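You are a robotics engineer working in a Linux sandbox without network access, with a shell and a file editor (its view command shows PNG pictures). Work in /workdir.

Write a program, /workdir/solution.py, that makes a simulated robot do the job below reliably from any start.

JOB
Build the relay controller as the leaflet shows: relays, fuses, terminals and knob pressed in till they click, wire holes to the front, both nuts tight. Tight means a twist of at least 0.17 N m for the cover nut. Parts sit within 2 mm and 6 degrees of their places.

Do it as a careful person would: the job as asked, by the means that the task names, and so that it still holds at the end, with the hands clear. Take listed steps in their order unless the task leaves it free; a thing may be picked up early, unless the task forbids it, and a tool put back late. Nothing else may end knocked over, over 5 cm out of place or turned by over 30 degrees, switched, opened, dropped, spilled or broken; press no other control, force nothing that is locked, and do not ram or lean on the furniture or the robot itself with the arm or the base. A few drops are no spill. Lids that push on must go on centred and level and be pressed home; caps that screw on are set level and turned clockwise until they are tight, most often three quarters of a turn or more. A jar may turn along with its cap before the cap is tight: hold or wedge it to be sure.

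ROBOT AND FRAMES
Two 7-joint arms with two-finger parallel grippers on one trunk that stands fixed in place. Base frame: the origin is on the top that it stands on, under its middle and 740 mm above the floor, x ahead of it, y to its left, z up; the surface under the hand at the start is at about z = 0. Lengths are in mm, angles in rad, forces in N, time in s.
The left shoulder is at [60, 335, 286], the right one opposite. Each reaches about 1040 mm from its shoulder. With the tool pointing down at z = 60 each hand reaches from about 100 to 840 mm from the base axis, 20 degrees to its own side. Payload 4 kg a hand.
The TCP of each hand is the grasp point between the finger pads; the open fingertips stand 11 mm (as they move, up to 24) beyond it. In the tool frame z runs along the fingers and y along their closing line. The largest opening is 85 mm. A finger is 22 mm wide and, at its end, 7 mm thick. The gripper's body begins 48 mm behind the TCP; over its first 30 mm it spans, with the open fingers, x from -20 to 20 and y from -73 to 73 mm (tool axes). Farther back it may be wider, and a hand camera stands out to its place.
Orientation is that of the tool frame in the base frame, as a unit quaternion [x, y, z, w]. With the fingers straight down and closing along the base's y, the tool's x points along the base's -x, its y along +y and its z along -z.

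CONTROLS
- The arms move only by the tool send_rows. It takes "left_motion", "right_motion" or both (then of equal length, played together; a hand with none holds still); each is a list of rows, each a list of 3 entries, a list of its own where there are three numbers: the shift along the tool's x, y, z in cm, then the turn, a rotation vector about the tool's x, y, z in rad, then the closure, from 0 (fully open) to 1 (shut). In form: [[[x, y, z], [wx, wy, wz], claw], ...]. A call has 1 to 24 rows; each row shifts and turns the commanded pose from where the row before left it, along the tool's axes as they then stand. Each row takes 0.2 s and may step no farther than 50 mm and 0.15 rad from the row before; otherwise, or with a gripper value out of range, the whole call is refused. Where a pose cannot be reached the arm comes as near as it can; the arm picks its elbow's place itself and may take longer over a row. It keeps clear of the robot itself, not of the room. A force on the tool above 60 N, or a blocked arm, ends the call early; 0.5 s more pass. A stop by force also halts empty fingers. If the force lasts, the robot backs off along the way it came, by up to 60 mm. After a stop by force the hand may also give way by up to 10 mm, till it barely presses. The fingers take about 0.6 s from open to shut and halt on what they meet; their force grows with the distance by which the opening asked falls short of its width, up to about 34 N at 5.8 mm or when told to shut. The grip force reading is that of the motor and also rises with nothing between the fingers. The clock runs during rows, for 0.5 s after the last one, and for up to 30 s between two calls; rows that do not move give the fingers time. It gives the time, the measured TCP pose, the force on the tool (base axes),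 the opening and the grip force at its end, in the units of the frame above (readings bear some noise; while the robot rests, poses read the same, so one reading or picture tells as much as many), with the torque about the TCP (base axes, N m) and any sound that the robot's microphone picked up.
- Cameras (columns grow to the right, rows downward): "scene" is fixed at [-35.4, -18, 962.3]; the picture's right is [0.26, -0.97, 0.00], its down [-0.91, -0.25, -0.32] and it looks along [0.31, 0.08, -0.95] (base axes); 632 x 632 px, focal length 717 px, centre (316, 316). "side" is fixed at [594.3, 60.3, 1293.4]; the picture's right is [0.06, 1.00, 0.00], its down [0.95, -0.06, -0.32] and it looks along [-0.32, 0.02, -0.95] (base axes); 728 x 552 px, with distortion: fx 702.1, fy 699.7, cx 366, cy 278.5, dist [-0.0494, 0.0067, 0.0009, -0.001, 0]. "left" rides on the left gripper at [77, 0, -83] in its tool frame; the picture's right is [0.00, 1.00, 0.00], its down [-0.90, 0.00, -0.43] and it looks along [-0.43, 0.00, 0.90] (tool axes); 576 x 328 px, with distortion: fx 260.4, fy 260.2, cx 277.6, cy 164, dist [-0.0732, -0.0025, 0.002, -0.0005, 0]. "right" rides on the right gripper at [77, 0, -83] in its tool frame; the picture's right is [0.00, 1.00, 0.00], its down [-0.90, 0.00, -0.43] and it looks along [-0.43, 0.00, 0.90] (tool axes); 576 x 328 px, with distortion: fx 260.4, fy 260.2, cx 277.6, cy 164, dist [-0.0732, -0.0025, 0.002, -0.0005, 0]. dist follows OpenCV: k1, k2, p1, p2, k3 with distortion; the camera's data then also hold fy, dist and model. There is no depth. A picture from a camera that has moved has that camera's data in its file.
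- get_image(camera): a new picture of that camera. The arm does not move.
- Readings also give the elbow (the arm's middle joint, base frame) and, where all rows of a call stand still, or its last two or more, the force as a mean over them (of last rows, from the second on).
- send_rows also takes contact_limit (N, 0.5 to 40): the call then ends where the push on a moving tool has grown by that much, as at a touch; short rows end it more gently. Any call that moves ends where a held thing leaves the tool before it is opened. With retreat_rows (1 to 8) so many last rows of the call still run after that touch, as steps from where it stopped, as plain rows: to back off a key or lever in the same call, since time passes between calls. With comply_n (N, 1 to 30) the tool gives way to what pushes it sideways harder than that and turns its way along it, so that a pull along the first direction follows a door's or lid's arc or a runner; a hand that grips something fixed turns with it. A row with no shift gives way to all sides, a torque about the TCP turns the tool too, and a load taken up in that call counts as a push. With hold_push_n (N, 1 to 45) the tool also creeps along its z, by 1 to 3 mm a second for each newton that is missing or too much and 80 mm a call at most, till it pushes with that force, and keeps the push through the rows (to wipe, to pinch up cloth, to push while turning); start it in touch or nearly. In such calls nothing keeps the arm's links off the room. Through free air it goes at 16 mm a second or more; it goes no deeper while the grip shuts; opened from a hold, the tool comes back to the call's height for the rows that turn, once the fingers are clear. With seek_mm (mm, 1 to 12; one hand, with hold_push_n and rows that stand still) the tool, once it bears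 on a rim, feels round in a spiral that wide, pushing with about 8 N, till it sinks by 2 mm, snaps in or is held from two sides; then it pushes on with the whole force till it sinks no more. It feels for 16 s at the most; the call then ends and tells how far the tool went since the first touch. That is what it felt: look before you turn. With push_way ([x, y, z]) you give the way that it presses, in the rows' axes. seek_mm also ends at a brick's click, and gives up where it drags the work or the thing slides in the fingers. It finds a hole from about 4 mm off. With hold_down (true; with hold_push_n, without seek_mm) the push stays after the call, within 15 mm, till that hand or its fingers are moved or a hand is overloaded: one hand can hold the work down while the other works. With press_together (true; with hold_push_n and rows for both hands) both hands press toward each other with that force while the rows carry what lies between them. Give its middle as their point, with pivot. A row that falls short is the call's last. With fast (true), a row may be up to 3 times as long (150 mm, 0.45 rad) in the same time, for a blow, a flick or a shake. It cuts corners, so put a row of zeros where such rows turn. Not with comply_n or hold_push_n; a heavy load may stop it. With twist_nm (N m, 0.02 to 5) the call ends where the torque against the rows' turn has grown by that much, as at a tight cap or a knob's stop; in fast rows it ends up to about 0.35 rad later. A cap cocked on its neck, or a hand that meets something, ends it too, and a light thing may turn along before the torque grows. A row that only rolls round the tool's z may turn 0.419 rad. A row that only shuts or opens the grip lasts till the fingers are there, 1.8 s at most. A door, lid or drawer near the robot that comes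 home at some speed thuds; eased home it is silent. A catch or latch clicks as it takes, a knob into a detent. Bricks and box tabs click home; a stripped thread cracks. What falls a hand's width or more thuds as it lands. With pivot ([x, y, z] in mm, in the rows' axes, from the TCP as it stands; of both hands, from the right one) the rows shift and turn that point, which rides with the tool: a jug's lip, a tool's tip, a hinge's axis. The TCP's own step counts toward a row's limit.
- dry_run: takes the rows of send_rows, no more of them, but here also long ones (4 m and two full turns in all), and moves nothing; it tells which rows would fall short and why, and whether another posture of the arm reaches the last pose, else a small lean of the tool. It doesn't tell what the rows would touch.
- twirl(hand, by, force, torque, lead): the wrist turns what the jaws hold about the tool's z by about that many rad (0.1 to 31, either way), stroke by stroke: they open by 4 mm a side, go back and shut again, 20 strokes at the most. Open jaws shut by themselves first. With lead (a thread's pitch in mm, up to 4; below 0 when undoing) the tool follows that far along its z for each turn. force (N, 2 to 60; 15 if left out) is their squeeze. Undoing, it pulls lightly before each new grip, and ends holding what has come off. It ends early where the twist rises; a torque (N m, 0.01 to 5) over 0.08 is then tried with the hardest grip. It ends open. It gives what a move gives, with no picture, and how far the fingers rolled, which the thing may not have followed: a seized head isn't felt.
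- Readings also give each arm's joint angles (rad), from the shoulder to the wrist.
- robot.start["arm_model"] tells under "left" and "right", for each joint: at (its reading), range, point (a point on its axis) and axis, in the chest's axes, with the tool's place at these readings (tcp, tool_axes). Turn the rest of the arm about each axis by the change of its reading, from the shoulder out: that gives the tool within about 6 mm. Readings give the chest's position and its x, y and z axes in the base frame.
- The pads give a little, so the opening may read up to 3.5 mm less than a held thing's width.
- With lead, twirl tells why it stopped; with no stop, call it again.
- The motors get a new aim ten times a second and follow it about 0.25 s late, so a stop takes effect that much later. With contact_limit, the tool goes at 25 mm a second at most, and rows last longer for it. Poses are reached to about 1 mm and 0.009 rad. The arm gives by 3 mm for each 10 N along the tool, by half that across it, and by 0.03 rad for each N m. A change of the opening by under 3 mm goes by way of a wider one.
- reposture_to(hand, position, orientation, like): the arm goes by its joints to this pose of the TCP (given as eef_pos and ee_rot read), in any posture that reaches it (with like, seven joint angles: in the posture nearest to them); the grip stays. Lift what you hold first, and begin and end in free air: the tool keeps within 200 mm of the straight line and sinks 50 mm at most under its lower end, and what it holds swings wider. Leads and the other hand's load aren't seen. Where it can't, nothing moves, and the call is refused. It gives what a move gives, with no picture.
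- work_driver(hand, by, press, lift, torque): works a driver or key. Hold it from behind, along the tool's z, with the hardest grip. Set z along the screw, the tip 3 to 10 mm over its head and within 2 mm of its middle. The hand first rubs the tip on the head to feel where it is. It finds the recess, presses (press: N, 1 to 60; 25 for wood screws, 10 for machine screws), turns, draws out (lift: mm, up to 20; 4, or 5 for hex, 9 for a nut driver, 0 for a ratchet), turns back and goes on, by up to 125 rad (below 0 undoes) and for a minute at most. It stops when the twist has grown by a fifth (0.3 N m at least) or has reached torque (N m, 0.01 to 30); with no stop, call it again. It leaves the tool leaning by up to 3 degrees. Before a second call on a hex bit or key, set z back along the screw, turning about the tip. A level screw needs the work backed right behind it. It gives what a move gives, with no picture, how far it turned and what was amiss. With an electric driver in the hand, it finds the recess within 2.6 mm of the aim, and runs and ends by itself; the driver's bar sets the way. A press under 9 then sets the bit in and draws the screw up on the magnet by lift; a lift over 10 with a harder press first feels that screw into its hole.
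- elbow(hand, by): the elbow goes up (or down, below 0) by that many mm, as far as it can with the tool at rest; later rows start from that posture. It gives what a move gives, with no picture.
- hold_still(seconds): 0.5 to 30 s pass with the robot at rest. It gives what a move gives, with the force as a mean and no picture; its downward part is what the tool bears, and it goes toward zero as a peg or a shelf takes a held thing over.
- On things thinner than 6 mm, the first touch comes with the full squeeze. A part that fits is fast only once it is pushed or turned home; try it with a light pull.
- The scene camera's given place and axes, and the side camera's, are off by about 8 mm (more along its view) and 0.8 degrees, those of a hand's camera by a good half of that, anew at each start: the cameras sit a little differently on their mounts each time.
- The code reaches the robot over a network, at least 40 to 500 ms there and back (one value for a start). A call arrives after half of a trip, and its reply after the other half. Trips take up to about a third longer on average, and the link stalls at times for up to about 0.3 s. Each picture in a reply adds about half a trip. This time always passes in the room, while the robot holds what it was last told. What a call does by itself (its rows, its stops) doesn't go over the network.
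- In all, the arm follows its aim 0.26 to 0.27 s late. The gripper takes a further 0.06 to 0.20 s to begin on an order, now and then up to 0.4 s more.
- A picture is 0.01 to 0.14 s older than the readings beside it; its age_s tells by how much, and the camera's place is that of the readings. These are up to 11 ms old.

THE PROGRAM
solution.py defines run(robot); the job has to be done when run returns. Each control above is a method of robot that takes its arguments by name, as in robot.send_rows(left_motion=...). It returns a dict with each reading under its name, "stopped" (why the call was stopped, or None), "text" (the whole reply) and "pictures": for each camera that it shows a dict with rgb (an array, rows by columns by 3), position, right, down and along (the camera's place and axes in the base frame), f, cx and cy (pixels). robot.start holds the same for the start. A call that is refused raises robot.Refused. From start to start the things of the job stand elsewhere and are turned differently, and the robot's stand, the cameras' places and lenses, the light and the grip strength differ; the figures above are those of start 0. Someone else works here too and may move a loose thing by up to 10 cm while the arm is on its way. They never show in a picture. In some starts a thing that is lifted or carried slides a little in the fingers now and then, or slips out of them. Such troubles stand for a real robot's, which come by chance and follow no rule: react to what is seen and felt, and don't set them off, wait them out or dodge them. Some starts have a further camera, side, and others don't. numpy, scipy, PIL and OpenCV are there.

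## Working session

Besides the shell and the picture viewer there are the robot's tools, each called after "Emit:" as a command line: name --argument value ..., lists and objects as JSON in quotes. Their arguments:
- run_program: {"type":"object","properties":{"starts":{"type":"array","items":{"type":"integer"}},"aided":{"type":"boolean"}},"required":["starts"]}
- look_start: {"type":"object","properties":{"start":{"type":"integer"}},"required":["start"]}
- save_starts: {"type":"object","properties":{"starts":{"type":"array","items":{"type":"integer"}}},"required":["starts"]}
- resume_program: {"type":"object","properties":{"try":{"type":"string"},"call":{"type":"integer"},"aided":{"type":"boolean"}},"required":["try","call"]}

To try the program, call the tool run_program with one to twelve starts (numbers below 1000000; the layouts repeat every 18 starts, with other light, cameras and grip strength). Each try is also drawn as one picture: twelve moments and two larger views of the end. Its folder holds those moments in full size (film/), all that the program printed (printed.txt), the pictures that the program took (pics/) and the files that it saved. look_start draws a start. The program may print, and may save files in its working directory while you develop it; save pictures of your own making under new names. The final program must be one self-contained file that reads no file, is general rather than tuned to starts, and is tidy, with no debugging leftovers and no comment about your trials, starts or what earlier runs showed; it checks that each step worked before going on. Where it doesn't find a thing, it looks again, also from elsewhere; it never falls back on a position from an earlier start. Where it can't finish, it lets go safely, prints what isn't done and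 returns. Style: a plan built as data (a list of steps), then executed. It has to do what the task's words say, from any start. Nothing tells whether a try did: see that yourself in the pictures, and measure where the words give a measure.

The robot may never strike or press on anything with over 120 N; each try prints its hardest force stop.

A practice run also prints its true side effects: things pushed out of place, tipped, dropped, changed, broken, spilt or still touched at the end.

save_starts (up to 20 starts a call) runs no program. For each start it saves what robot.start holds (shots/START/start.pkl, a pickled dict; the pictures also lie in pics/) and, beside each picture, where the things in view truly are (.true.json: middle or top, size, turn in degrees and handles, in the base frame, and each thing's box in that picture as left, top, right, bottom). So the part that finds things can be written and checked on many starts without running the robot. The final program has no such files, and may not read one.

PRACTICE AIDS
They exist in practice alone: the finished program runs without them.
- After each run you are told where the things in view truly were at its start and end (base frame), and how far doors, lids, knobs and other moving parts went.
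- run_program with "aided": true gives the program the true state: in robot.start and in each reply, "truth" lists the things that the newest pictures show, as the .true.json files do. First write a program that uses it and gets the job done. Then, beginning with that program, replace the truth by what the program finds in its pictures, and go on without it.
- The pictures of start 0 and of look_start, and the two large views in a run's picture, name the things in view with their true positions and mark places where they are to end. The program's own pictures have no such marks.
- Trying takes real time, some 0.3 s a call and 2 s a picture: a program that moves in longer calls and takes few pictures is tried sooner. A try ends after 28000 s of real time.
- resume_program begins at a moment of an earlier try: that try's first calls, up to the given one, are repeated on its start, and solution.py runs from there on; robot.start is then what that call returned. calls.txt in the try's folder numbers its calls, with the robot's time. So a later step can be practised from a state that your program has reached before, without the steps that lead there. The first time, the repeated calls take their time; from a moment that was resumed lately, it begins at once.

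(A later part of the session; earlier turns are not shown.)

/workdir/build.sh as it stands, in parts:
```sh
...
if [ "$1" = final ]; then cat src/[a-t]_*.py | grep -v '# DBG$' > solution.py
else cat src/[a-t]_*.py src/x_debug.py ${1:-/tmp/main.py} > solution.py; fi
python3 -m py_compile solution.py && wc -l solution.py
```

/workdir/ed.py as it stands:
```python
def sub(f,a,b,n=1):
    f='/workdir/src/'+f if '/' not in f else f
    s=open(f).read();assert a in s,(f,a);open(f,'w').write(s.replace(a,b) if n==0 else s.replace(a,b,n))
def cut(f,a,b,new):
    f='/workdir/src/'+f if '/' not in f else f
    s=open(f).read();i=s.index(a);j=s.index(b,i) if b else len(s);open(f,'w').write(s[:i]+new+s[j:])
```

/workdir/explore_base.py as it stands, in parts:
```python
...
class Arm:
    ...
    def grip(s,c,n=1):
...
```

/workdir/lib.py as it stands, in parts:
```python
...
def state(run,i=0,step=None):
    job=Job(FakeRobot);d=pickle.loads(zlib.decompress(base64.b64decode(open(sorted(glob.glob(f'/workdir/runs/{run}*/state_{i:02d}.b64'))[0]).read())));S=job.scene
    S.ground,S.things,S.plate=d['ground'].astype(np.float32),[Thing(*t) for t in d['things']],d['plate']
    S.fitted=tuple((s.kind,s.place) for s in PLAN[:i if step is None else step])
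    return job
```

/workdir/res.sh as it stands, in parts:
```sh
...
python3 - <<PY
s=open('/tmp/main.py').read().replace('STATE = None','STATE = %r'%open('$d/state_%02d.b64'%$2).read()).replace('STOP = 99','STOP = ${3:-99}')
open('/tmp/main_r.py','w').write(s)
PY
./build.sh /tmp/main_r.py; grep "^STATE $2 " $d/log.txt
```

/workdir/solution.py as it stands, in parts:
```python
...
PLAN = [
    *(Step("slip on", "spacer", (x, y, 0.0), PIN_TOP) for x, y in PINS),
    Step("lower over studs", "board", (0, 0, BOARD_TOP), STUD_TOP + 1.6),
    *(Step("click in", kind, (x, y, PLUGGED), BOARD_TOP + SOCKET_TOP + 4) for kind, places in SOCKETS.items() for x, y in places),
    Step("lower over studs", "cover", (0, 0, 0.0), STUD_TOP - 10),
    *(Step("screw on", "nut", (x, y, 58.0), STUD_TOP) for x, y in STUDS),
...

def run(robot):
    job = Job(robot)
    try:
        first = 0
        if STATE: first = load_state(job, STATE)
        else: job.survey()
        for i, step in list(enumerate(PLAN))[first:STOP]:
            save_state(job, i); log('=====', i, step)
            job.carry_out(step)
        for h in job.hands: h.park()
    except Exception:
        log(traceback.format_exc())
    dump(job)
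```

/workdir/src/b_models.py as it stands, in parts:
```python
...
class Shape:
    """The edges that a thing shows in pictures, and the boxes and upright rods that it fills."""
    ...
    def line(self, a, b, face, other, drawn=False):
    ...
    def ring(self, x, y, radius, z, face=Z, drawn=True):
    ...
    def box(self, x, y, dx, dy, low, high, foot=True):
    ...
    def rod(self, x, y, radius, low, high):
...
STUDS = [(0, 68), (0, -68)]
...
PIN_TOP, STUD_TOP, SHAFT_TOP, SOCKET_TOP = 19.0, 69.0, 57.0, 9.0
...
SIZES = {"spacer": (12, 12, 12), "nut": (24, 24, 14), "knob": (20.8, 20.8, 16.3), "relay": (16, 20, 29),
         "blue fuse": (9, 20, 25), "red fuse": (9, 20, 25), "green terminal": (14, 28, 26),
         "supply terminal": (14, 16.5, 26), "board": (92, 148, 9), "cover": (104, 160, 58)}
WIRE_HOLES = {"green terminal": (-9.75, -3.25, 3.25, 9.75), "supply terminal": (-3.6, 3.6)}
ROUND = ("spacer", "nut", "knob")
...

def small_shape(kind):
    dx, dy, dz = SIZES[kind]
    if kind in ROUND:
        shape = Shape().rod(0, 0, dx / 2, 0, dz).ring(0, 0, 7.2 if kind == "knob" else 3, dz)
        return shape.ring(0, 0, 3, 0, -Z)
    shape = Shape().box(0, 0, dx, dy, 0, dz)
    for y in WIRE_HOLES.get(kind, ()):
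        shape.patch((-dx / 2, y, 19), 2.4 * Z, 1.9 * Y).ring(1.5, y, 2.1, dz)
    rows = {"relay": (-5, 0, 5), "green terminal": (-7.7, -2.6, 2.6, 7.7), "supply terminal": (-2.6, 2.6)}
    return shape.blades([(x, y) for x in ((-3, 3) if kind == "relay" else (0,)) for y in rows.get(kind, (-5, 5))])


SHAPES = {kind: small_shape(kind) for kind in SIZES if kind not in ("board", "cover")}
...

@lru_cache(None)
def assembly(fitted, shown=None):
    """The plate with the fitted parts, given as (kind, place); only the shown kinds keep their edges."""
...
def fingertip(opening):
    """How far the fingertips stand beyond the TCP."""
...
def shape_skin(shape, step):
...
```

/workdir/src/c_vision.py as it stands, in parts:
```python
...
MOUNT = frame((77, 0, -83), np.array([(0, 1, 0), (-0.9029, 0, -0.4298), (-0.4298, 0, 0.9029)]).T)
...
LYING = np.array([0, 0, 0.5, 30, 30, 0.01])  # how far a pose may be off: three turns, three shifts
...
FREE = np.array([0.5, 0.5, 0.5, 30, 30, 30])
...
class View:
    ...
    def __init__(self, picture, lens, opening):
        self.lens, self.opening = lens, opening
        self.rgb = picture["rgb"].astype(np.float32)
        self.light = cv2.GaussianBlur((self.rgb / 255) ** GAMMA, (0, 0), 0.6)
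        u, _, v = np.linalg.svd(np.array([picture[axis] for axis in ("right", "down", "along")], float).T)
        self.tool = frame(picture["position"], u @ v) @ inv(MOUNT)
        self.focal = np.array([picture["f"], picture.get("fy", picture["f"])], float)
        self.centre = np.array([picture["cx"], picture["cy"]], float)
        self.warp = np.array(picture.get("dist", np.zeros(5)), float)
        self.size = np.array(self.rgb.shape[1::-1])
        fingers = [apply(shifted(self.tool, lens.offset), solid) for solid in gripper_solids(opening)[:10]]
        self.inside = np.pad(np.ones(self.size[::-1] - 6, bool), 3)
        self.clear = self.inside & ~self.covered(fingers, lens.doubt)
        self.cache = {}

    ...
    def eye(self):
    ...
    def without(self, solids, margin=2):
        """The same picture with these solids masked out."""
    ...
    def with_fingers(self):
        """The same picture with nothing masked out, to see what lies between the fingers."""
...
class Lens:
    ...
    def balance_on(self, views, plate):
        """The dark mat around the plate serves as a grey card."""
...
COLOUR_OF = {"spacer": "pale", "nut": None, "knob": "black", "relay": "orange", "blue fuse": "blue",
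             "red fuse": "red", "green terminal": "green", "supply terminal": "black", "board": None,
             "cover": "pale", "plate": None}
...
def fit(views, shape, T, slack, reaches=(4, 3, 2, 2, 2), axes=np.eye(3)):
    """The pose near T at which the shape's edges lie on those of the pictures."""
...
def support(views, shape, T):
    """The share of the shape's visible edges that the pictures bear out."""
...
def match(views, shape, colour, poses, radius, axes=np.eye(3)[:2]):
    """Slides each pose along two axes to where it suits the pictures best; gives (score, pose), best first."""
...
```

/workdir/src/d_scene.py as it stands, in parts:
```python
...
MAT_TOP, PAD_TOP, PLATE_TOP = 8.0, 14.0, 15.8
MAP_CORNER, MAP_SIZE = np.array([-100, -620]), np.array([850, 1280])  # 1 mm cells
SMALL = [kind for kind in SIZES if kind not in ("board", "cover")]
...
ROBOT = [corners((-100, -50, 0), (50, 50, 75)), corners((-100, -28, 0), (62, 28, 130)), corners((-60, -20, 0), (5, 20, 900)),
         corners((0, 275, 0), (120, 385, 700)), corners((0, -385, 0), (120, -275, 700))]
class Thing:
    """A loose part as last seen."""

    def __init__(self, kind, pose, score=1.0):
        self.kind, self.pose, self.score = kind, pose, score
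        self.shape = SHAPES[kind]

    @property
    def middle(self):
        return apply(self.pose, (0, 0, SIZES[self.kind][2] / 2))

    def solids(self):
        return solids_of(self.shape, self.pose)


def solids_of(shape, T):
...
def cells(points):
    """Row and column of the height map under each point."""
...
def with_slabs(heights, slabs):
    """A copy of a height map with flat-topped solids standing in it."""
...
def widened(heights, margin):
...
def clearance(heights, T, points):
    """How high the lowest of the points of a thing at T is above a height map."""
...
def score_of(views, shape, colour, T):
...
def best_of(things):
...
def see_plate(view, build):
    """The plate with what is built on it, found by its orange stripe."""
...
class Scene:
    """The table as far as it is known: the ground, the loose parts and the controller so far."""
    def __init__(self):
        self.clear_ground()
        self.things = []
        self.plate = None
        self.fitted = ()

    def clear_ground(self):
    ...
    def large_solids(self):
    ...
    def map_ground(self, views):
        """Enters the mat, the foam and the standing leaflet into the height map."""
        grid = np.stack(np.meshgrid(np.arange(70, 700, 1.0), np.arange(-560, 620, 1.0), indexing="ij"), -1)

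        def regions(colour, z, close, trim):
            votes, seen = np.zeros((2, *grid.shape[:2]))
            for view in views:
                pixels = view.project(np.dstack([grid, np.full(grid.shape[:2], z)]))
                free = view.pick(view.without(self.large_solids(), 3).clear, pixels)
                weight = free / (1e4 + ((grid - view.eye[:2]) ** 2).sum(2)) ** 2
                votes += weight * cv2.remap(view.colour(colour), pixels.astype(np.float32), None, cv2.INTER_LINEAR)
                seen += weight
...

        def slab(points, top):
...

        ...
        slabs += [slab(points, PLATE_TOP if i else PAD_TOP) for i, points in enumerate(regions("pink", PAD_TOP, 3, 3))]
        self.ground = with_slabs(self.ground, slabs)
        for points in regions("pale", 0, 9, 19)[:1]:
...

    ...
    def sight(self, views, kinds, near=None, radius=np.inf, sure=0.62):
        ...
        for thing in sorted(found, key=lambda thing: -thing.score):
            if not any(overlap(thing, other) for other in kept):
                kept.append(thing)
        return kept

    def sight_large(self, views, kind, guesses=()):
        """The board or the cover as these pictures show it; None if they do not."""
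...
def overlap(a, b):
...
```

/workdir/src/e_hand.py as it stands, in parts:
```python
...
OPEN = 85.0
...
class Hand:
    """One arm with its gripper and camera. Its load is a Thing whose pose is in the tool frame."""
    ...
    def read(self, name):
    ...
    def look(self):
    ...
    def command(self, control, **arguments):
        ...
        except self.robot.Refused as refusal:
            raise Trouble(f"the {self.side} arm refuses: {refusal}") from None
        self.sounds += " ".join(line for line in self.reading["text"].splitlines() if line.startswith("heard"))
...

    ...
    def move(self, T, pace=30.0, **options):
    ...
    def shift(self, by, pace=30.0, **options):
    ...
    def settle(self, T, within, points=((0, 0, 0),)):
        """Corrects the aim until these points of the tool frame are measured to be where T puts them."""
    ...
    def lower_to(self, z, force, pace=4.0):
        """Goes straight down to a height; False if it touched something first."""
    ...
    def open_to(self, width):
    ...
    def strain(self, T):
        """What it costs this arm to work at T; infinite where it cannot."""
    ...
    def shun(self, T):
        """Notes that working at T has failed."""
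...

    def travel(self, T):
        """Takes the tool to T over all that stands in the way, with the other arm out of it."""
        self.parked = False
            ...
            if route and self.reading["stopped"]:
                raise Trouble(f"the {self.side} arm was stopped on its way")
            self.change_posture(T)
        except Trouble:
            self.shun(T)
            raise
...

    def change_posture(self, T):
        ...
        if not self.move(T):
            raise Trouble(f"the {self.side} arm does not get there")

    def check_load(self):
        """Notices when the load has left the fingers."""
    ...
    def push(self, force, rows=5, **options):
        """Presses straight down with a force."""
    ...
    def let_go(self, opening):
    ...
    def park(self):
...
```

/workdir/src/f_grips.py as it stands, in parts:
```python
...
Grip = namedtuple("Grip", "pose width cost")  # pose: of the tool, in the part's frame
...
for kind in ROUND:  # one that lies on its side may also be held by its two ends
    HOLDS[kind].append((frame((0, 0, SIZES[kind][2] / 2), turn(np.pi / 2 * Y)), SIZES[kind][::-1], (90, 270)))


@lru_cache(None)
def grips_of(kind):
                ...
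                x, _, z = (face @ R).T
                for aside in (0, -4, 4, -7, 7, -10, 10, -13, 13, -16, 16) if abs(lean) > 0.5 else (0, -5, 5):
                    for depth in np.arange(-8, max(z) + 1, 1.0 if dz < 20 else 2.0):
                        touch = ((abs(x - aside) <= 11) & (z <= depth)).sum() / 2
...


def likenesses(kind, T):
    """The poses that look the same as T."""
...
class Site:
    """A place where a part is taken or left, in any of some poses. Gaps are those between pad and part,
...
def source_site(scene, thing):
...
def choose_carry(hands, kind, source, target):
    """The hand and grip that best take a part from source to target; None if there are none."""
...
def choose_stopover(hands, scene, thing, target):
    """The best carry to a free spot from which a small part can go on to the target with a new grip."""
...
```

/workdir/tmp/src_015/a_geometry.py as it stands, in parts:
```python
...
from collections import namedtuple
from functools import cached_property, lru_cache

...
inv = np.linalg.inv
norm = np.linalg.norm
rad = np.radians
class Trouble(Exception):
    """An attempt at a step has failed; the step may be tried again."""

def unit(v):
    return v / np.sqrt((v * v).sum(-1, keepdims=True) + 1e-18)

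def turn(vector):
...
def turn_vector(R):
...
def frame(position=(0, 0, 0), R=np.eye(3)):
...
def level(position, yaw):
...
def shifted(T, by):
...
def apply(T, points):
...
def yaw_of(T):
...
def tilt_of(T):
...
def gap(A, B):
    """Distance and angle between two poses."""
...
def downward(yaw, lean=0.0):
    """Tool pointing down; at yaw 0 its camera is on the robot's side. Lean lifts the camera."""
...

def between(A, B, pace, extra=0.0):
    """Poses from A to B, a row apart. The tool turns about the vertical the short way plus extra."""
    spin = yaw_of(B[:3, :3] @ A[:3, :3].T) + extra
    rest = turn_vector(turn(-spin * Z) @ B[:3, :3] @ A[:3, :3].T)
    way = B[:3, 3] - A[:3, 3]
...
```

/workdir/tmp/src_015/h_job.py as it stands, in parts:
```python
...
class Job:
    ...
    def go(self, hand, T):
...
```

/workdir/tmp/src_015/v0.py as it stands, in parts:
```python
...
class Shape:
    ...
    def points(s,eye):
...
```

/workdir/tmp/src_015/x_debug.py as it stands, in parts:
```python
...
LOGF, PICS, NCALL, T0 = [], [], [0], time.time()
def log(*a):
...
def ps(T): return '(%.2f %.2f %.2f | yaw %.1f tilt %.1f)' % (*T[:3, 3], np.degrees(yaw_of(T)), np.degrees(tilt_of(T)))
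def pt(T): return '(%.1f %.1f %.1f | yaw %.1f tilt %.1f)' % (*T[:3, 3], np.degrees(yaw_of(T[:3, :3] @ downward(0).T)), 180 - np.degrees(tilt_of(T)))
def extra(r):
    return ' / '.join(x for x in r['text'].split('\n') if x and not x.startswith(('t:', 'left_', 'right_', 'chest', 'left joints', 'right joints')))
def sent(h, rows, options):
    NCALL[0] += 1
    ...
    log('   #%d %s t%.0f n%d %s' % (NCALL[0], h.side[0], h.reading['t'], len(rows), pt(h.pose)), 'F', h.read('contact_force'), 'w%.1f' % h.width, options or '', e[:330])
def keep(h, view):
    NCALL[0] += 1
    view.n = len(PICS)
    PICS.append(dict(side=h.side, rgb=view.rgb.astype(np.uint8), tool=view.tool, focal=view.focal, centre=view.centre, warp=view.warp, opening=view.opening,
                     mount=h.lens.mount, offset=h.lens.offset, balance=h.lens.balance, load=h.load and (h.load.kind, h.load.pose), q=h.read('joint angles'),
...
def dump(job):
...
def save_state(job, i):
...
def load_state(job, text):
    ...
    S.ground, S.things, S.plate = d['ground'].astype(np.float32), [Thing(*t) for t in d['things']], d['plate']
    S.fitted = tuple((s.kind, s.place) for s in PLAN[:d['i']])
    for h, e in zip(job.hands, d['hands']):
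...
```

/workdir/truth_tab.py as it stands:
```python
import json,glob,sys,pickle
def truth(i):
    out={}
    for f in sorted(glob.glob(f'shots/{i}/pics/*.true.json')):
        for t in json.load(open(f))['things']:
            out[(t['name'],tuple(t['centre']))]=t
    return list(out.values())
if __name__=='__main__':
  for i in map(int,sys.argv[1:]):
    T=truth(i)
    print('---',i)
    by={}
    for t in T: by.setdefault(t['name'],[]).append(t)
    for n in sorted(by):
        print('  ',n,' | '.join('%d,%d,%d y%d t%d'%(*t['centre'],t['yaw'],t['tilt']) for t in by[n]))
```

View /workdir/tmp/m.png

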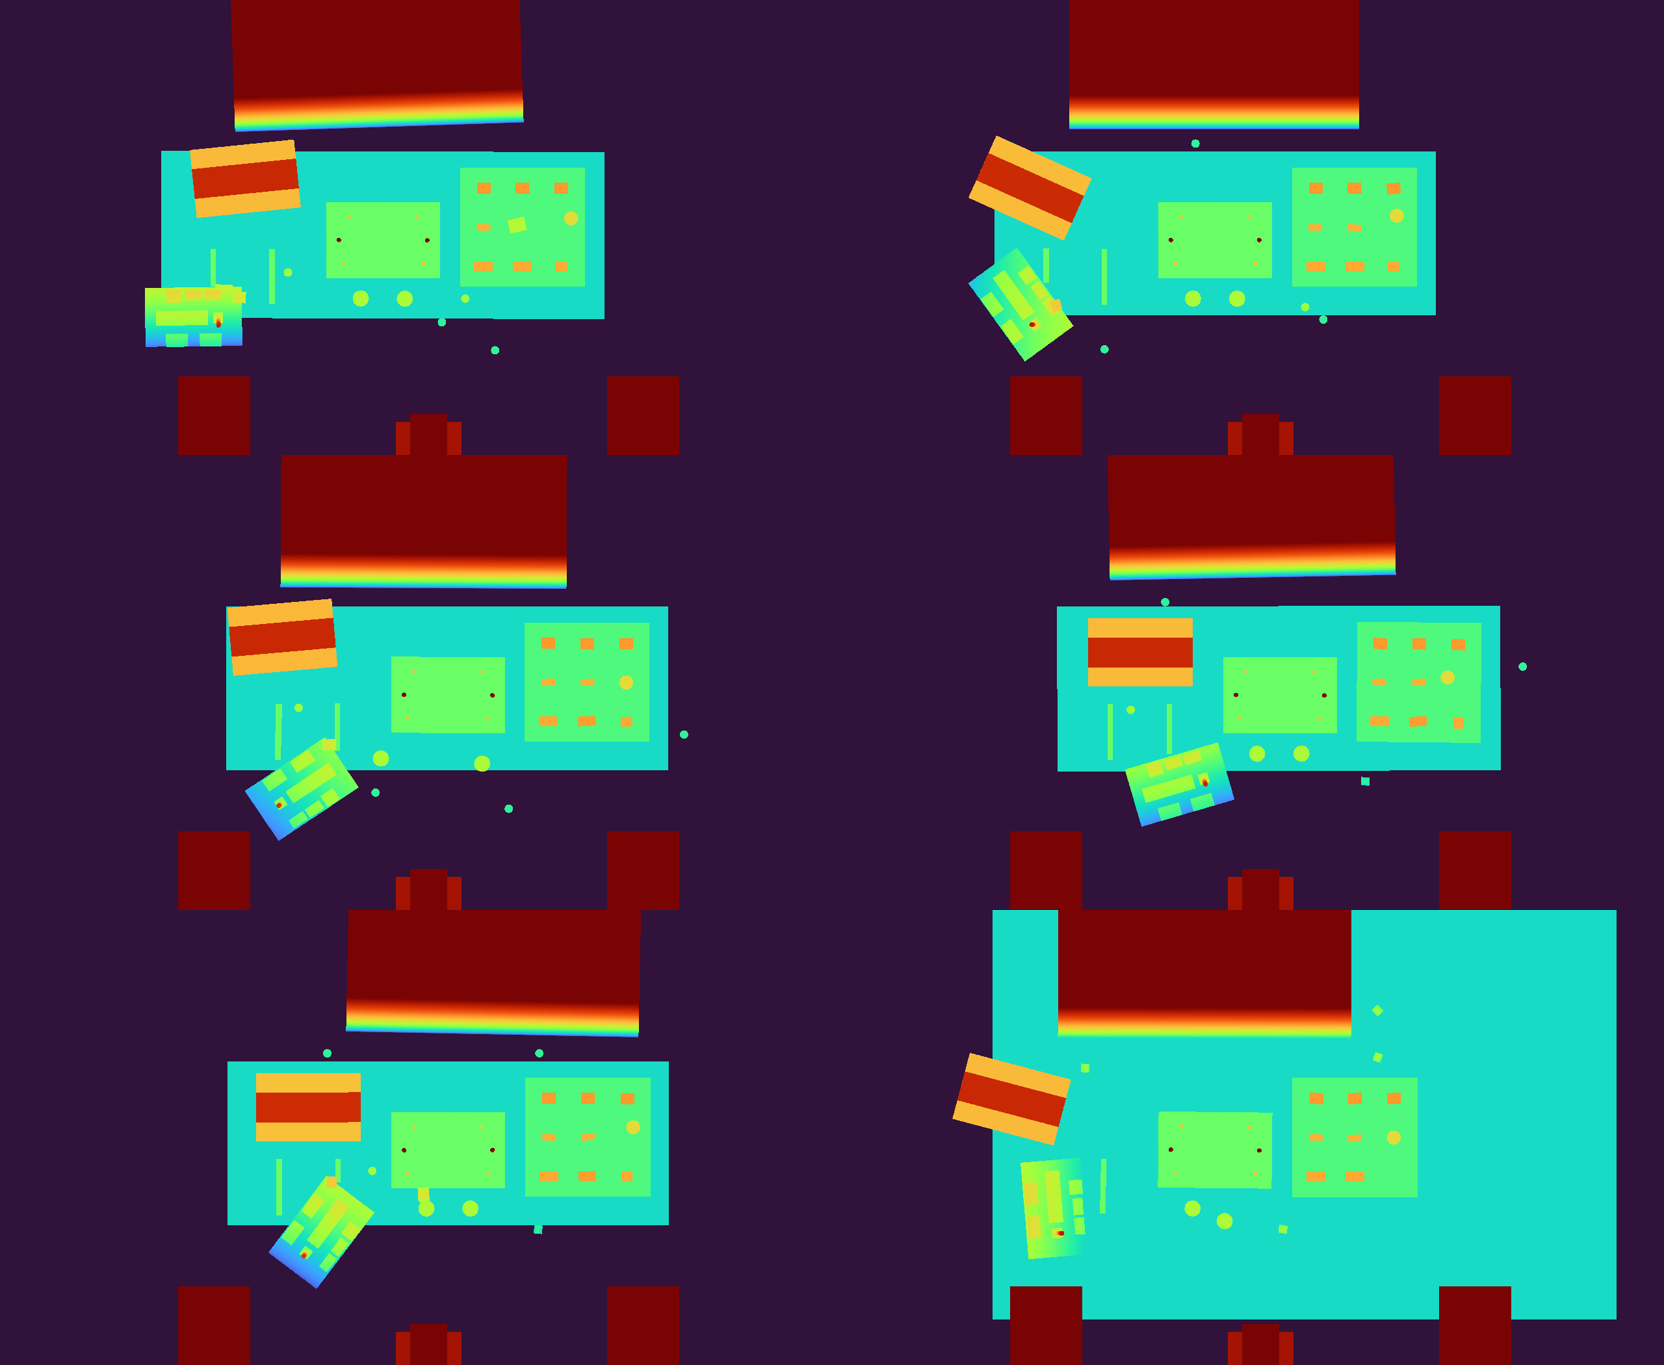

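```bash
cd /workdir; python3 - <<'E'
from ed import *
f='f_grips.py'
sub(f,'''                for aside in (0, -4, 4, -7, 7, -10, 10, -13, 13, -16, 16) if abs(lean) > 0.5 else (0, -5, 5):
                    for depth in np.arange(-8, max(z) + 1, 1.0 if dz < 20 else 2.0):''','''                for aside in ASIDES[:1 if kind == "nut" and on_line else 11 if abs(lean) > 0.5 and kind in SMALL else 5]:
                    for depth in np.arange(-8, max(z) + 1, 1.0 if kind in ROUND else 2.0):''')
sub(f,'''@lru_cache(None)
def grips_of''','''ASIDES = (0, -4, 4, -7, 7, -10, 10, -13, 13, -16, 16)  # of the block's middle from that of the pads


@lru_cache(None)
def grips_of''')
sub(f,'''SIZES[kind][::-1], (90, 270)))

''','''SIZES[kind][::-1], (90, 270)))
''')
f='d_scene.py'
sub(f,'''            if not any(overlap(thing, other) for other in kept):
                kept.append(thing)
''','''            points = apply(thing.pose, shape_skin(thing.shape, 3))
            buried = (points[:, 2] < floor[cells(points)] - 4).mean() > 0.12
            if not buried and not any(overlap(thing, other) for other in kept):
                kept.append(thing)
''')
sub('b_models.py','''def small_shape(kind):
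    dx, dy, dz = SIZES[kind]
    if kind in ROUND:
        shape = Shape().rod(0, 0, dx / 2, 0, dz).ring(0, 0, 7.2 if kind == "knob" else 3, dz)
        return shape.ring(0, 0, 3, 0, -Z)
    shape = Shape().box(0, 0, dx, dy, 0, dz)
''','''def small_shape(kind):
    dx, dy, dz = SIZES[kind]
    if kind in ROUND:
        shape = Shape().rod(0, 0, dx / 2, 0, dz).ring(0, 0, 7.2 if kind == "knob" else 3, dz)
        return shape.ring(0, 0, 3, 0, -Z)
    shape = Shape().box(0, 0, dx, dy, 0, dz)
''')
open('src/h_job.py','w').write('''

# ---------------------------------------------------------------- looking

IN_HAND = np.array([0.01, 0.2, 0.01, 5, 0.1, 5])
OVERVIEW = ((470, 320), (470, 90), (300, 10), (390, 200))
CLOSER_LOOKS = ((250, 130), (430, 420), (320, 470), (560, 250), (400, -40))


def aimed_at(point, R, distance):
    """The tool pose with this orientation whose camera has the point in its middle, so far away."""
    return frame(point - R @ (distance * MOUNT[:3, 2] + MOUNT[:3, 3]), R)


class Lookout:
    """Keeps the scene up to date with the hand cameras."""

    def __init__(self, hands, scene):
        self.hands, self.scene = hands, scene

    def look_from(self, hand, T):
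        hand.go(T)
        return hand.look()

    def looks(self, hand, poses):
        """Pictures from as many of these poses as the arm gets to."""
        heights, views = widened(self.scene.heights(), 8), []
        for T in poses:
            T = shifted(T, max(0, 15 - clearance(heights, T, hand.body())) * Z)
            if hand.strain(T) < np.inf:
                with suppress(Blocked):
                    views.append(self.look_from(hand, T))
        return views

    def overview(self, hand, spots=OVERVIEW, height=290):
        """Pictures of this hand's half of the table."""
        R = downward(np.pi / 2 * hand.outward, rad(12))
        return self.looks(hand, [frame((x, y * hand.outward, height), R) for x, y in spots])

    def round_the_plate(self, hand, distance):
        return self.looks(hand, [aimed_at(self.scene.plate[:3, 3], downward(rad(yaw) * hand.outward, rad(lean)), distance)
                                 for yaw, lean in ((40, 14), (120, -12), (210, -10), (150, 12), (70, -12), (0, 12))])

    def calibrate(self, hand):
        """Learns how the camera sits on the hand from pictures of the bare plate taken from all round."""
        shape, hand.lens.mount = SHAPES["plate"], MOUNT
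        seen = [(view, see_plate(view, shape)) for view in self.round_the_plate(hand, 215)]
        seen = [(view, plate.pose) for view, plate in seen if plate and gap(plate.pose, self.scene.plate)[0] < 35]
        if len(seen) < 4:
            raise Trouble("the plate is not seen from enough sides")
        views, poses = zip(*seen)
        plate = calibrate(hand.lens, views, shape, poses, PLATE_TOP)
        log("calibrated", hand.side, len(views), ps(plate), support(views, shape, plate), (inv(MOUNT) @ hand.lens.mount)[:3, 3], np.degrees(turn_vector(inv(MOUNT) @ hand.lens.mount)), hand.lens.offset)  # DBG
        if support(views, shape, plate) < 0.7:
            hand.lens.mount = MOUNT
            raise Trouble("the pictures of the plate do not agree")
        self.scene.plate, hand.lens.doubt = plate, 4
        return list(views)

    def find_controller(self, views):
        scene = self.scene
        plate = best_of(see_plate(view, scene.build) for view in views)
        if not plate:
            raise Trouble("the plate is not in sight")
        scene.plate = shifted(plate.pose, (PLATE_TOP - plate.pose[2, 3]) * Z)

    def survey(self, wanted, thorough=False):
        """Finds the controller and the wanted parts afresh; the first time also the ground."""
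        scene, views = self.scene, []
        for hand in self.hands:
            views += self.overview(hand) + (self.overview(hand, CLOSER_LOOKS, 220) if thorough else [])
        self.find_controller(views)
        if not scene.mapped:
            for hand in self.hands:
                hand.lens.balance_on([view for view in views if view.lens is hand.lens], scene.plate)
            scene.map_ground(views)
            close = [view for hand in self.hands[::-1] for view in self.calibrate(hand)]
        else:
            close = self.round_the_plate(self.hands[-1], 200) if thorough else []
            self.measure_controller(close or views)
        before, scene.things = scene.things, []
        for kind in [kind for kind in ("board", "cover") if kind in wanted]:
            scene.things += filter(None, [scene.sight_large(views, kind, [t.pose for t in before if t.kind == kind])])
        if not scene.mapped:
            scene.map_ground(views)
            scene.mapped = True
        for thing in scene.sight(views + close, [kind for kind in SMALL if kind in wanted]):
            if thing.score > 0.6 or len(scene.all_of(thing.kind)) < wanted.count(thing.kind):
                scene.things.append(thing)
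        for thing in scene.things: log("seen", thing.kind, "%.2f" % thing.score, thing.middle, ps(thing.pose))  # DBG

    def side_view(self, hand, thing, R):
        """A picture of a thing from beside the pose in which it will be taken."""
        distance = 175 if thing.kind in SMALL else 250
        options = [aimed_at(thing.middle, turn(rad(yaw) * Z) @ turn(rad(roll) * R[:, 0]) @ R, distance)
                   for yaw, roll in ((60, 0), (-60, 0), (0, 22), (0, -22), (110, 0), (-110, 0))]
        heights, body = widened(self.scene.heights(), 8), hand.body()
        options = [shifted(T, max(0, 15 - clearance(heights, T, body)) * Z) for T in options]
        front = thing.pose[:3, 0] * (thing.kind in WIRE_HOLES)
        return self.look_from(hand, min(options, key=lambda T: hand.strain(T) + T[2, 3] / 100 - 3 * T[:3, 2] @ front))

    def find_again(self, thing, views):
        """Brings a thing's entry up to date with new pictures."""
        scene = self.scene
        scene.things.remove(thing)
        if thing.kind in SMALL:
            seen = scene.sight(views, [thing.kind], thing.middle, 130, 0.75)
            seen = [new for new in seen if not any(overlap(new, other) for other in scene.things)]
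            new = max(seen, key=lambda new: new.score - norm(new.middle - thing.middle) / 400, default=None)
        else:
            new = scene.sight_large(views, thing.kind, [thing.pose])
        if not new:
            raise Trouble(f"the {thing.kind} is no longer where it was")
        log("found", new.kind, "%.2f" % new.score, ps(new.pose), "moved", new.middle - thing.middle)  # DBG
        scene.things.append(new)
        return new

    def measure_controller(self, views, shown=None):
        """Updates the plate's pose; gives that of the frame in which the shown parts fit best."""
        scene = self.scene
        guesses = [scene.plate @ level((0, 0, 0), yaw) for yaw in (-0.03, 0, 0.03)]
        T = fit(views, scene.build, match(views, scene.build, None, guesses, 7)[0][1], LYING)
        log("controller", ps(T), "%.2f" % support(views, scene.build, T))  # DBG
        if support(views, scene.build, T) < 0.45:
            raise Trouble("the controller is not where it was")
        scene.plate = T
        return fit(views, assembly(scene.fitted, shown), T, LYING, (2, 2, 2))

    def measure_load(self, hand, view):
        """Updates how the load sits in the fingers."""
        load, tool = hand.load, view.tool_pose
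        views = [view.with_fingers() if load.kind in SMALL else view]
        expected = tool @ load.pose
        pivot = tool @ frame((0, 0, fingertip(hand.width) - 5))
        guesses = [pivot @ frame(R=turn(rad(pitch) * Y)) @ inv(pivot) @ expected for pitch in (0, -5, 5, -10, 10, -18, 18)]
        slack = IN_HAND if load.kind in SMALL else FREE
        colour = COLOUR_OF[load.kind]
        poses = [expected] + [T for _, T in match(views, load.shape, colour, guesses, 6, tool[:3, [0, 2]].T)[:3]]
        poses = [fit(views, load.shape, T, slack, (3, 3, 2, 2), tool[:3, :3]) for T in poses]
        scores = [score_of(views, load.shape, colour, T) for T in poses]
        best = int(np.argmax(scores + 0.04 * (np.arange(4) == 0)))
        seen = inv(tool) @ poses[best]
        middle = (0, 0, SIZES[load.kind][2] / 2)
        slide, sight = apply(seen, middle) - apply(load.pose, middle), unit(apply(load.pose, middle) - MOUNT[:3, 3])
        log("load", load.kind, np.array(scores), "slide", slide, "across %.2f along %.2f" % (norm(np.cross(slide, sight)), slide @ sight), "turn", np.degrees(turn_vector(seen @ inv(load.pose))))  # DBG
        if load.kind not in SMALL:
            load.pose = seen if scores[best] > 0.4 else load.pose
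        elif scores[best] > 0.45 and (norm(np.cross(slide, sight)) > 1.2 or gap(seen, load.pose)[1] > rad(5)):
            load.pose = shifted(seen, -min(4.0, max(0.0, slide @ sight)) * sight)

    def confirm(self, hand, step):
        """Checks in a picture that the part of this step is in its place."""
        view = hand.look()
        shape, T = SHAPES[step.kind], self.scene.plate @ frame(step.place)
        S = fit([view], shape, T, LYING * (1, 1, step.kind not in ROUND, 1, 1, 1))  # DBG
        log("confirm", step.kind, "%.2f" % score_of([view], shape, COLOUR_OF[step.kind], S), (S - T)[:3, 3], "%.1f" % np.degrees(gap(S, T)[1]))  # DBG


# ---------------------------------------------------------------- the job

ATTEMPTS = 6
NUT_TORQUE, NUT_PITCH = 0.25, 1.0


class Job:
    def __init__(self, robot):
        self.scene = Scene()
        self.hands = left, right = [Hand(robot, side, self.scene) for side in ("left", "right")]
        left.other, right.other = right, left
        self.lookout = Lookout(self.hands, self.scene)
        self.clear_views = []  # of the controller, taken before a large part hides it

    # Taking a part

    def target_site(self, step):
        poses = likenesses(step.kind, self.scene.plate @ frame(step.place))
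        return Site(self.scene, step.kind, poses, (3, 2), leeway=9.5 * (step.kind == "spacer"), upright=step.kind == "nut")

    def plan_carry(self, thing, target, hands):
        """The carry that takes a thing to its target or towards it, and whether it gets there."""
        carry = choose_carry(hands, thing.kind, source_site(self.scene, thing), target)
        if carry or thing.kind not in SMALL:
            return carry, True
        return choose_stopover(self.hands, self.scene, thing, target), False

    def fetch(self, step):
        """Picks up a part for this step in a grip that suits its place; gives the hand that holds it."""
        if not self.scene.all_of(step.kind):
            raise Trouble(f"no {step.kind} is in sight")
        thing = max(self.scene.all_of(step.kind), key=lambda thing: thing.score + 0.1 * thing.pose[2, 2])
        for _ in range(3):
            carry, direct = self.pick_up(thing, self.target_site(step))
            if direct:
                return carry.hand
            thing = self.put_down(carry.hand, carry.leaving)
        raise Trouble(f"the {step.kind} cannot be brought into a good grip")

    def pick_up(self, thing, target):
        """Looks at a thing from close by until it is sure how to take it, and takes it."""
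        scene, lookout = self.scene, self.lookout
        carry, direct = self.plan_carry(thing, target, self.hands)
        views = []
        for _ in range(4):
            hand = carry.hand if carry else self.hands[int(thing.middle[1] < 0)]
            T = carry.taking.pose @ carry.grip.pose if carry else frame(thing.middle, hand.at_ease[:3, :3])
            log("carry", direct, hand.side, carry and "%.2f %s w%.0f c%.2f" % (carry.cost, pt(carry.grip.pose), *carry.grip[1:]), "at", pt(T), "to", carry and pt(carry.leaving.pose @ carry.grip.pose))  # DBG
            hover = shifted(T, (max(solid[:, 2].max() for solid in thing.solids()) + 50 - T[2, 3]) * Z)
            if views and not carry:
                raise Trouble(f"no grip on the {thing.kind} is free")
            if views and gap(hover, hand.pose)[0] < 20 and gap(hover, hand.pose)[1] < 0.4:
                self.take(hand, thing, carry.grip, carry.taking)
                return carry, direct
            hand.claw = 0.0
            if carry and thing.kind not in SMALL:
                R = (carry.leaving.pose @ carry.grip.pose)[:3, :3]
                self.clear_views = [lookout.look_from(hand, aimed_at(scene.plate[:3, 3] + 25 * Z, R, 200))]
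            views = [lookout.side_view(hand, thing, T[:3, :3]), lookout.look_from(hand, hover)]
            before, thing = thing, lookout.find_again(thing, views)
            kept = carry and direct and norm(thing.middle - before.middle) < 5 and source_site(scene, thing).stance(hand, carry.grip, T)
            if kept and kept.cost < carry.taking.cost + 0.6 and gap(kept.pose @ carry.grip.pose, T)[1] < 0.2:
                carry = carry._replace(taking=kept)
            else:
                carry, direct = self.plan_carry(thing, target, self.hands)
        raise Trouble(f"the {thing.kind} does not stay put")

    def take(self, hand, thing, grip, stance):
        T = stance.pose @ grip.pose
        above = shifted(T, (min(14.0, SIZES[thing.kind][2]) + 4) * Z)
        hand.claw, hand.aim = 1 - stance.opening / OPEN, hand.pose
        hand.move(frame((*T[:2, 3], hand.aim[2, 3]), T[:3, :3]))
        free = hand.move(above, 12, contact_limit=8)
        if free:
            hand.settle(above, 0.9)
            free = hand.lower_to(T[2, 3], 6) or hand.pose[2, 3] < T[2, 3] + 1.5
        if free:
            hand.settle(T, 0.9)
            hand.open_to(0)
        if not free or abs(hand.width - grip.width) > 2.5:
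            hand.let_go(max(stance.opening, hand.width + 6))
            hand.shun(T)
            raise Trouble(f"the fingers missed the {thing.kind}")
        planned = inv(grip.pose)
        hand.load = Thing(thing.kind, shifted(planned, (inv(hand.pose) @ stance.pose - planned)[:3, 3] * (1, 0, 1)))
        hand.held_width, hand.origin = hand.width, stance
        self.scene.things.remove(thing)
        hand.shift(25 * Z, 8)
        hand.check_load()

    def put_down(self, hand, stance):
        """Sets the load down at a stance; gives it as a loose thing."""
        load = hand.load
        T = stance.pose @ inv(load.pose)
        self.lookout.measure_load(hand, self.lookout.look_from(hand, shifted(T, 50 * Z)))
        T = shifted(T, (stance.pose - T @ load.pose)[:3, 3])
        hand.move(shifted(T, 12 * Z), 10, contact_limit=4)
        hand.settle(shifted(T, 12 * Z), 0.6)
        hand.lower_to(T[2, 3] - 4, 3, 2)
        hand.let_go(stance.opening)
        self.scene.things.append(Thing(load.kind, stance.pose))
        return self.scene.things[-1]

    # Fitting it

    def approach(self, hand, step):
        """Brings the load to just above its guide, led by a picture of both; gives the tool's final pose and stance."""
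        scene, load = self.scene, hand.load
        stance = self.target_site(step).stance(hand, Grip(inv(load.pose), hand.held_width, 0), hand.pose)
        if not stance:
            raise Trouble(f"the {step.kind} cannot be fitted the way it is held")
        goal = inv(scene.plate) @ stance.pose
        high, rise = max(step.entry + 20, STUD_TOP + 12) - step.place[2], step.entry + 3 - step.place[2]
        view = self.lookout.look_from(hand, shifted(stance.pose @ inv(load.pose), high * Z))
        self.lookout.measure_load(hand, view)
        views = [view.without(solids_of(load.shape, view.tool_pose @ load.pose), 3)] + self.clear_views * (step.kind not in SMALL)
        base = self.lookout.measure_controller(views, ("board",) if step.action == "click in" else ("plate",))
        log("base", ps(base))  # DBG
        T = base @ goal @ inv(load.pose)
        hand.move(shifted(T, high * Z))
        if not hand.move(shifted(T, rise * Z), 10, contact_limit=5):
            hand.move(shifted(T, high * Z))
            raise Trouble(f"the {step.kind} has met something on its way down")
        hand.settle(shifted(T, rise * Z), 0.5, apply(load.pose, [(0, 0, 0)] if step.kind in SMALL else [(*stud, 0) for stud in STUDS]))
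        hand.check_load()
        return T, stance

    def above(self, hand, T):
        """How far the tool is above a pose."""
        log("  short of the seat by", (hand.pose - T)[:3, 3], "turned", np.degrees(turn_vector(hand.pose @ inv(T))))  # DBG
        hand.check_load()
        return (hand.pose - T)[2, 3]

    def slip_on(self, hand, T, stance):
        for _ in range(2):
            hand.lower_to(T[2, 3] + stance.lift + 0.5, 4)
            if self.above(hand, T) < max(stance.lift + 2, 12):
                return True
            hand.push(8, seek_mm=4)
        return False

    def lower_over_studs(self, hand, T, stance):
        for _ in range(4):
            hand.lower_to(T[2, 3] - 2, 5)
            if self.above(hand, T) < 1.5:
                return True
            hand.push(9, seek_mm=3)
        return False

    def click_in(self, hand, T, stance):
        hand.sounds = ""
        hand.lower_to(T[2, 3] - 3, 4, 3)
        for force, seek in ((18, {"seek_mm": 3}), (28, {})):
            if self.above(hand, T) < 9 and "snap" not in hand.sounds:
                hand.push(force, **seek)
        return self.above(hand, T) < 3 and "snap" in hand.sounds

    def screw_on(self, hand, T, stance):
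        hand.lower_to(T[2, 3] - 3, 3, 3)
        self.above(hand, T)
        hand.push(5, seek_mm=2)
        self.above(hand, T)
        for _ in range(8):
            hand.command("twirl", hand=hand.side, by=12, force=20, torque=NUT_TORQUE, lead=NUT_PITCH)
            self.above(hand, T)
            hand.look()
            if "twist" in hand.reading["text"]:
                break
        return True

    def carry_out(self, step):
        hand = self.fetch(step)
        fit_it = getattr(self, step.action.replace(" ", "_"))
        for _ in range(3):
            T, stance = self.approach(hand, step)
            if fit_it(hand, T, stance):
                hand.let_go(stance.opening)
                self.lookout.confirm(hand, step)
                self.scene.fitted += ((step.kind, step.place),)
                return
            hand.aim = hand.pose
            hand.shift((step.entry + 10 - step.place[2] - self.above(hand, T)) * Z, 5)
        hand.shun(T)
        raise Trouble(f"the {step.kind} does not go into its place")

    def free_hands(self):
        """Puts back what a hand still holds."""
        for hand in self.hands:
            if hand.load:
                with suppress(Trouble):
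                    self.put_down(hand, hand.origin)
            if hand.load:
                hand.aim = hand.pose
                hand.lower_to(0, 3, 10)
                hand.let_go(hand.held_width + 8)

    def complete(self, step, wanted):
        """Tries a step until it is done, looking at the table afresh after each trouble."""
        for attempt in range(ATTEMPTS):
            try:
                if attempt or not self.scene.mapped:
                    self.lookout.survey(wanted, attempt > 1)
                self.carry_out(step)
                return True
            except Trouble as trouble:
                print(f"{step.action} {step.kind}: {trouble}")
                log("TROUBLE", step.kind, trouble)  # DBG
                self.free_hands()
        return False

    def withdraw(self):
        for hand in sorted(self.hands, key=lambda hand: hand.pose[2, 3]):
            with suppress(Trouble):
                hand.park()
''')
open('src/i_run.py','w').write('''

def run(robot):
    job = Job(robot)
    left = list(PLAN)
    while left and job.complete(left[0], [step.kind for step in left]):
        left.pop(0)
    job.withdraw()
    if left:
        print("Not done:", ", ".join(f"{step.action} {step.kind}" for step in left))
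    else:
        print("The relay controller is built.")
''')
sub('a_geometry.py','from functools','from contextlib import suppress\nfrom functools')
sub('a_geometry.py','''def unit(v):''','''class Blocked(Trouble):
    """An arm does not get to a pose."""


def unit(v):''')
sub('a_geometry.py','''


def between''','''

def between''')
f='e_hand.py'
sub(f,'raise Trouble(f"the {self.side} arm refuses','raise Blocked(f"the {self.side} arm refuses')
sub(f,'raise Trouble(f"the {self.side} arm was stopped','raise Blocked(f"the {self.side} arm was stopped')
sub(f,'raise Trouble(f"the {self.side} arm does not get there','raise Blocked(f"the {self.side} arm does not get there')
sub(f,'        except Trouble:\n            self.shun(T)','        except Blocked:\n            self.shun(T)')
sub(f,'''    def travel(self, T):
        """Takes the tool to T over all that stands in the way, with the other arm out of it."""''','''    def go(self, T):
        self.other.park()
        self.travel(T)

    def travel(self, T):
        """Takes the tool to T over all that stands in the way."""''')
f='c_vision.py'
sub(f,'apply(shifted(self.tool, lens.offset), solid)','apply(self.tool_pose, solid)')
sub(f,'''    @property
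    def pose(self):
        return shifted(self.tool, self.lens.offset) @ self.lens.mount
''','''    @property
    def tool_pose(self):
        return shifted(self.tool, self.lens.offset)

    @property
    def pose(self):
        return self.tool_pose @ self.lens.mount
''')
f='d_scene.py'
cut(f,'        self.clear_ground()\n        self.things','    @property\n    def build','''        self.ground, self.mapped = with_slabs(np.zeros(MAP_SIZE, np.float32), ROBOT), False
        self.things = []
        self.plate = None
        self.fitted = ()

    def all_of(self, kind):
        return [thing for thing in self.things if thing.kind == kind]

''')
sub(f,'self.ground = with_slabs(self.ground, slabs)','self.ground = with_slabs(np.zeros_like(self.ground), ROBOT + slabs)')
f='x_debug.py'
cut(f,'def sent(','def keep(','''def sent(h, control, a):
    NCALL[0] += 1
    e = extra(h.reading).replace('; the commanded pose is now the measured one', '').replace("; the commanded pose now lies on the row's line, as far along as the tool got", '').replace('the force on the tool changed by as much as was asked', 'TOUCH')
    o = ' '.join('%s=%s' % kv for kv in a.items() if kv[0] in ('contact_limit', 'hold_push_n', 'seek_mm', 'by', 'twist_nm')).replace('contact_limit', 'cl').replace('hold_push_n', 'push')
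    log('   #%d %s t%.0f %s %s' % (NCALL[0], h.side[0], h.reading['t'], 'n%d' % len(a[h.side + '_motion']) if control == 'send_rows' else control, pt(h.pose)), 'F', h.read('contact_force'), *(['M', h.read('moment')] if control == 'twirl' or 'twist_nm' in a else []), 'w%.1f' % h.width, o, e[:400])
''')
sub(f,"S.fitted = tuple((s.kind","S.mapped = True; S.fitted = tuple((s.kind")
sub(f,"PICS.append(dict(side=h.side, rgb=view.rgb.astype(np.uint8),","PICS.append(dict(side=h.side, rgb=cv2.imencode('.png', view.rgb.astype(np.uint8))[1], fitted=h.scene.fitted,")
sub('/workdir/lib.py',"S.fitted=tuple(","S.mapped=True;S.fitted=tuple(")
open('/tmp/main.py','w').write('''
STATE = None
STOP = 99

def run(robot):
    job = Job(robot)
    try:
        first = load_state(job, STATE) if STATE else 0
        for i, step in list(enumerate(PLAN))[first:STOP]:
            if i: save_state(job, i)
            log('=====', i, step.kind, step.place)
            if not job.complete(step, [s.kind for s in PLAN[i:]]):
                log('GIVEN UP', i); print('Not done from', i); break
        else: log('ALL DONE')
        job.withdraw()
    except Exception:
        log(traceback.format_exc())
    dump(job)
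''')
E
cp /tmp/main.py main_dev.py; sed -i 's#/tmp/main.py#/workdir/main_dev.py#' build.sh res.sh; ./build.sh; python3 -m pyflakes solution.py 2>/dev/null | head
cat > survey_off.py <<'E'
# offline replay of the first survey
from lib import *
import lib
from multiprocessing import Pool
NAMES={'controller board':'board','controller cover':'cover','cover nut':'nut','plug-in relay':'relay'}
def f(run):
    V=load(run);job=Job(FakeRobot);out=[];lib.log=lambda *a:out.append(' '.join(map(str,a))) if a[0]=='calibrated' else None
    for h,i in zip(job.hands,(0,4)): h.lens=V[i].lens;h.lens.mount=MOUNT;h.lens.balance=np.ones(3,np.float32);h.lens.doubt=14
    q=[[V[i] for i in r] for r in (range(4),range(4,8),range(8,14),range(14,20))]
    job.lookout.looks=lambda h,p:q.pop(0);t=time.time()
    try: job.lookout.survey([s.kind for s in PLAN])
    except Trouble as e: return run+str(e)
    T=[(NAMES.get(t['name'],t['name']),t) for t in truth(int(run.split('start')[1])%18)];o=run+' %.0fs mat %d'%(time.time()-t,(job.scene.ground==8).sum())
    for th in job.scene.things:
        c=[t for n,t in T if n==th.kind and norm((np.array(t['centre'])-th.middle)[:2])<(12 if th.kind=='board' else 3)]
        if c:
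            T=[e for e in T if e[1] is not c[0]];tl=np.degrees(tilt_of(th.pose))
            bad=abs(min(tl,180-tl)-min(c[0]['tilt'],180-c[0]['tilt']))>4 or (th.kind in WIRE_HOLES and tl<5 and abs(np.degrees(yaw_of(th.pose)))>15) or tl>100
            if bad or th.score<0.55: o+='\n   %s %s %.2f %s'%('WRONG' if bad else 'weak',th.kind,th.score,ps(th.pose))
        else: o+='\n   extra %s %.2f %s'%(th.kind,th.score,ps(th.pose))
    for n,t in T: o+='\n   MISSED %s %s'%(n,t['centre'])
    return o
if __name__=='__main__':
    for o in Pool(2).imap(f,sys.argv[1:]): print(o,flush=True)
E
python3 survey_off.py 014_start{38,39,41,42,43,44,45,46}
```

```text
1735 solution.py
014_start38 120s mat 136223
   extra knob 0.68 (334.23 -287.05 14.00 | yaw -0.1 tilt 0.0)
   WRONG green terminal 0.63 (290.05 -184.92 40.00 | yaw -90.0 tilt 180.0)
014_start39 122s mat 134807
   extra knob 0.56 (368.14 -209.73 14.00 | yaw 0.0 tilt 0.0)
   weak supply terminal 0.52 (289.49 -204.04 14.00 | yaw -0.2 tilt 0.0)
014_start41 116s mat 139166
   extra knob 0.55 (363.51 -219.38 14.00 | yaw 0.0 tilt 0.0)
   weak supply terminal 0.53 (289.93 -203.81 14.00 | yaw 1.8 tilt 0.0)
014_start42 134s mat 135493
   weak supply terminal 0.54 (289.31 -304.11 14.00 | yaw -0.2 tilt 0.0)
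   extra knob 0.50 (348.94 -304.61 14.00 | yaw 0.0 tilt 0.0)
014_start43 202s mat 135769
   extra knob 0.56 (369.00 -123.38 14.00 | yaw 0.0 tilt 0.0)
014_start44 132s mat 135853
   WRONG spacer 0.56 (369.60 -404.58 6.00 | yaw -9.2 tilt 90.0)
   extra knob 0.54 (357.87 -288.34 14.00 | yaw 0.0 tilt 0.0)
014_start45 132s mat 134710
   extra knob 0.53 (365.91 -314.70 14.00 | yaw 0.0 tilt 0.0)
   weak spacer 0.51 (201.97 -168.10 6.00 | yaw -1.3 tilt 90.0)
014_start46 126s mat 137002
   weak board 0.52 (240.31 317.34 15.42 | yaw -85.2 tilt 8.8)
   weak green terminal 0.54 (287.92 -145.48 14.00 | yaw -2.0 tilt 0.0)
   weak supply terminal 0.52 (290.05 -204.37 14.00 | yaw -4.6 tilt 0.0)
   weak spacer 0.50 (455.53 268.22 8.00 | yaw -0.0 tilt 0.0)
   MISSED spacer [208.0, -36.0, 6.0]
```

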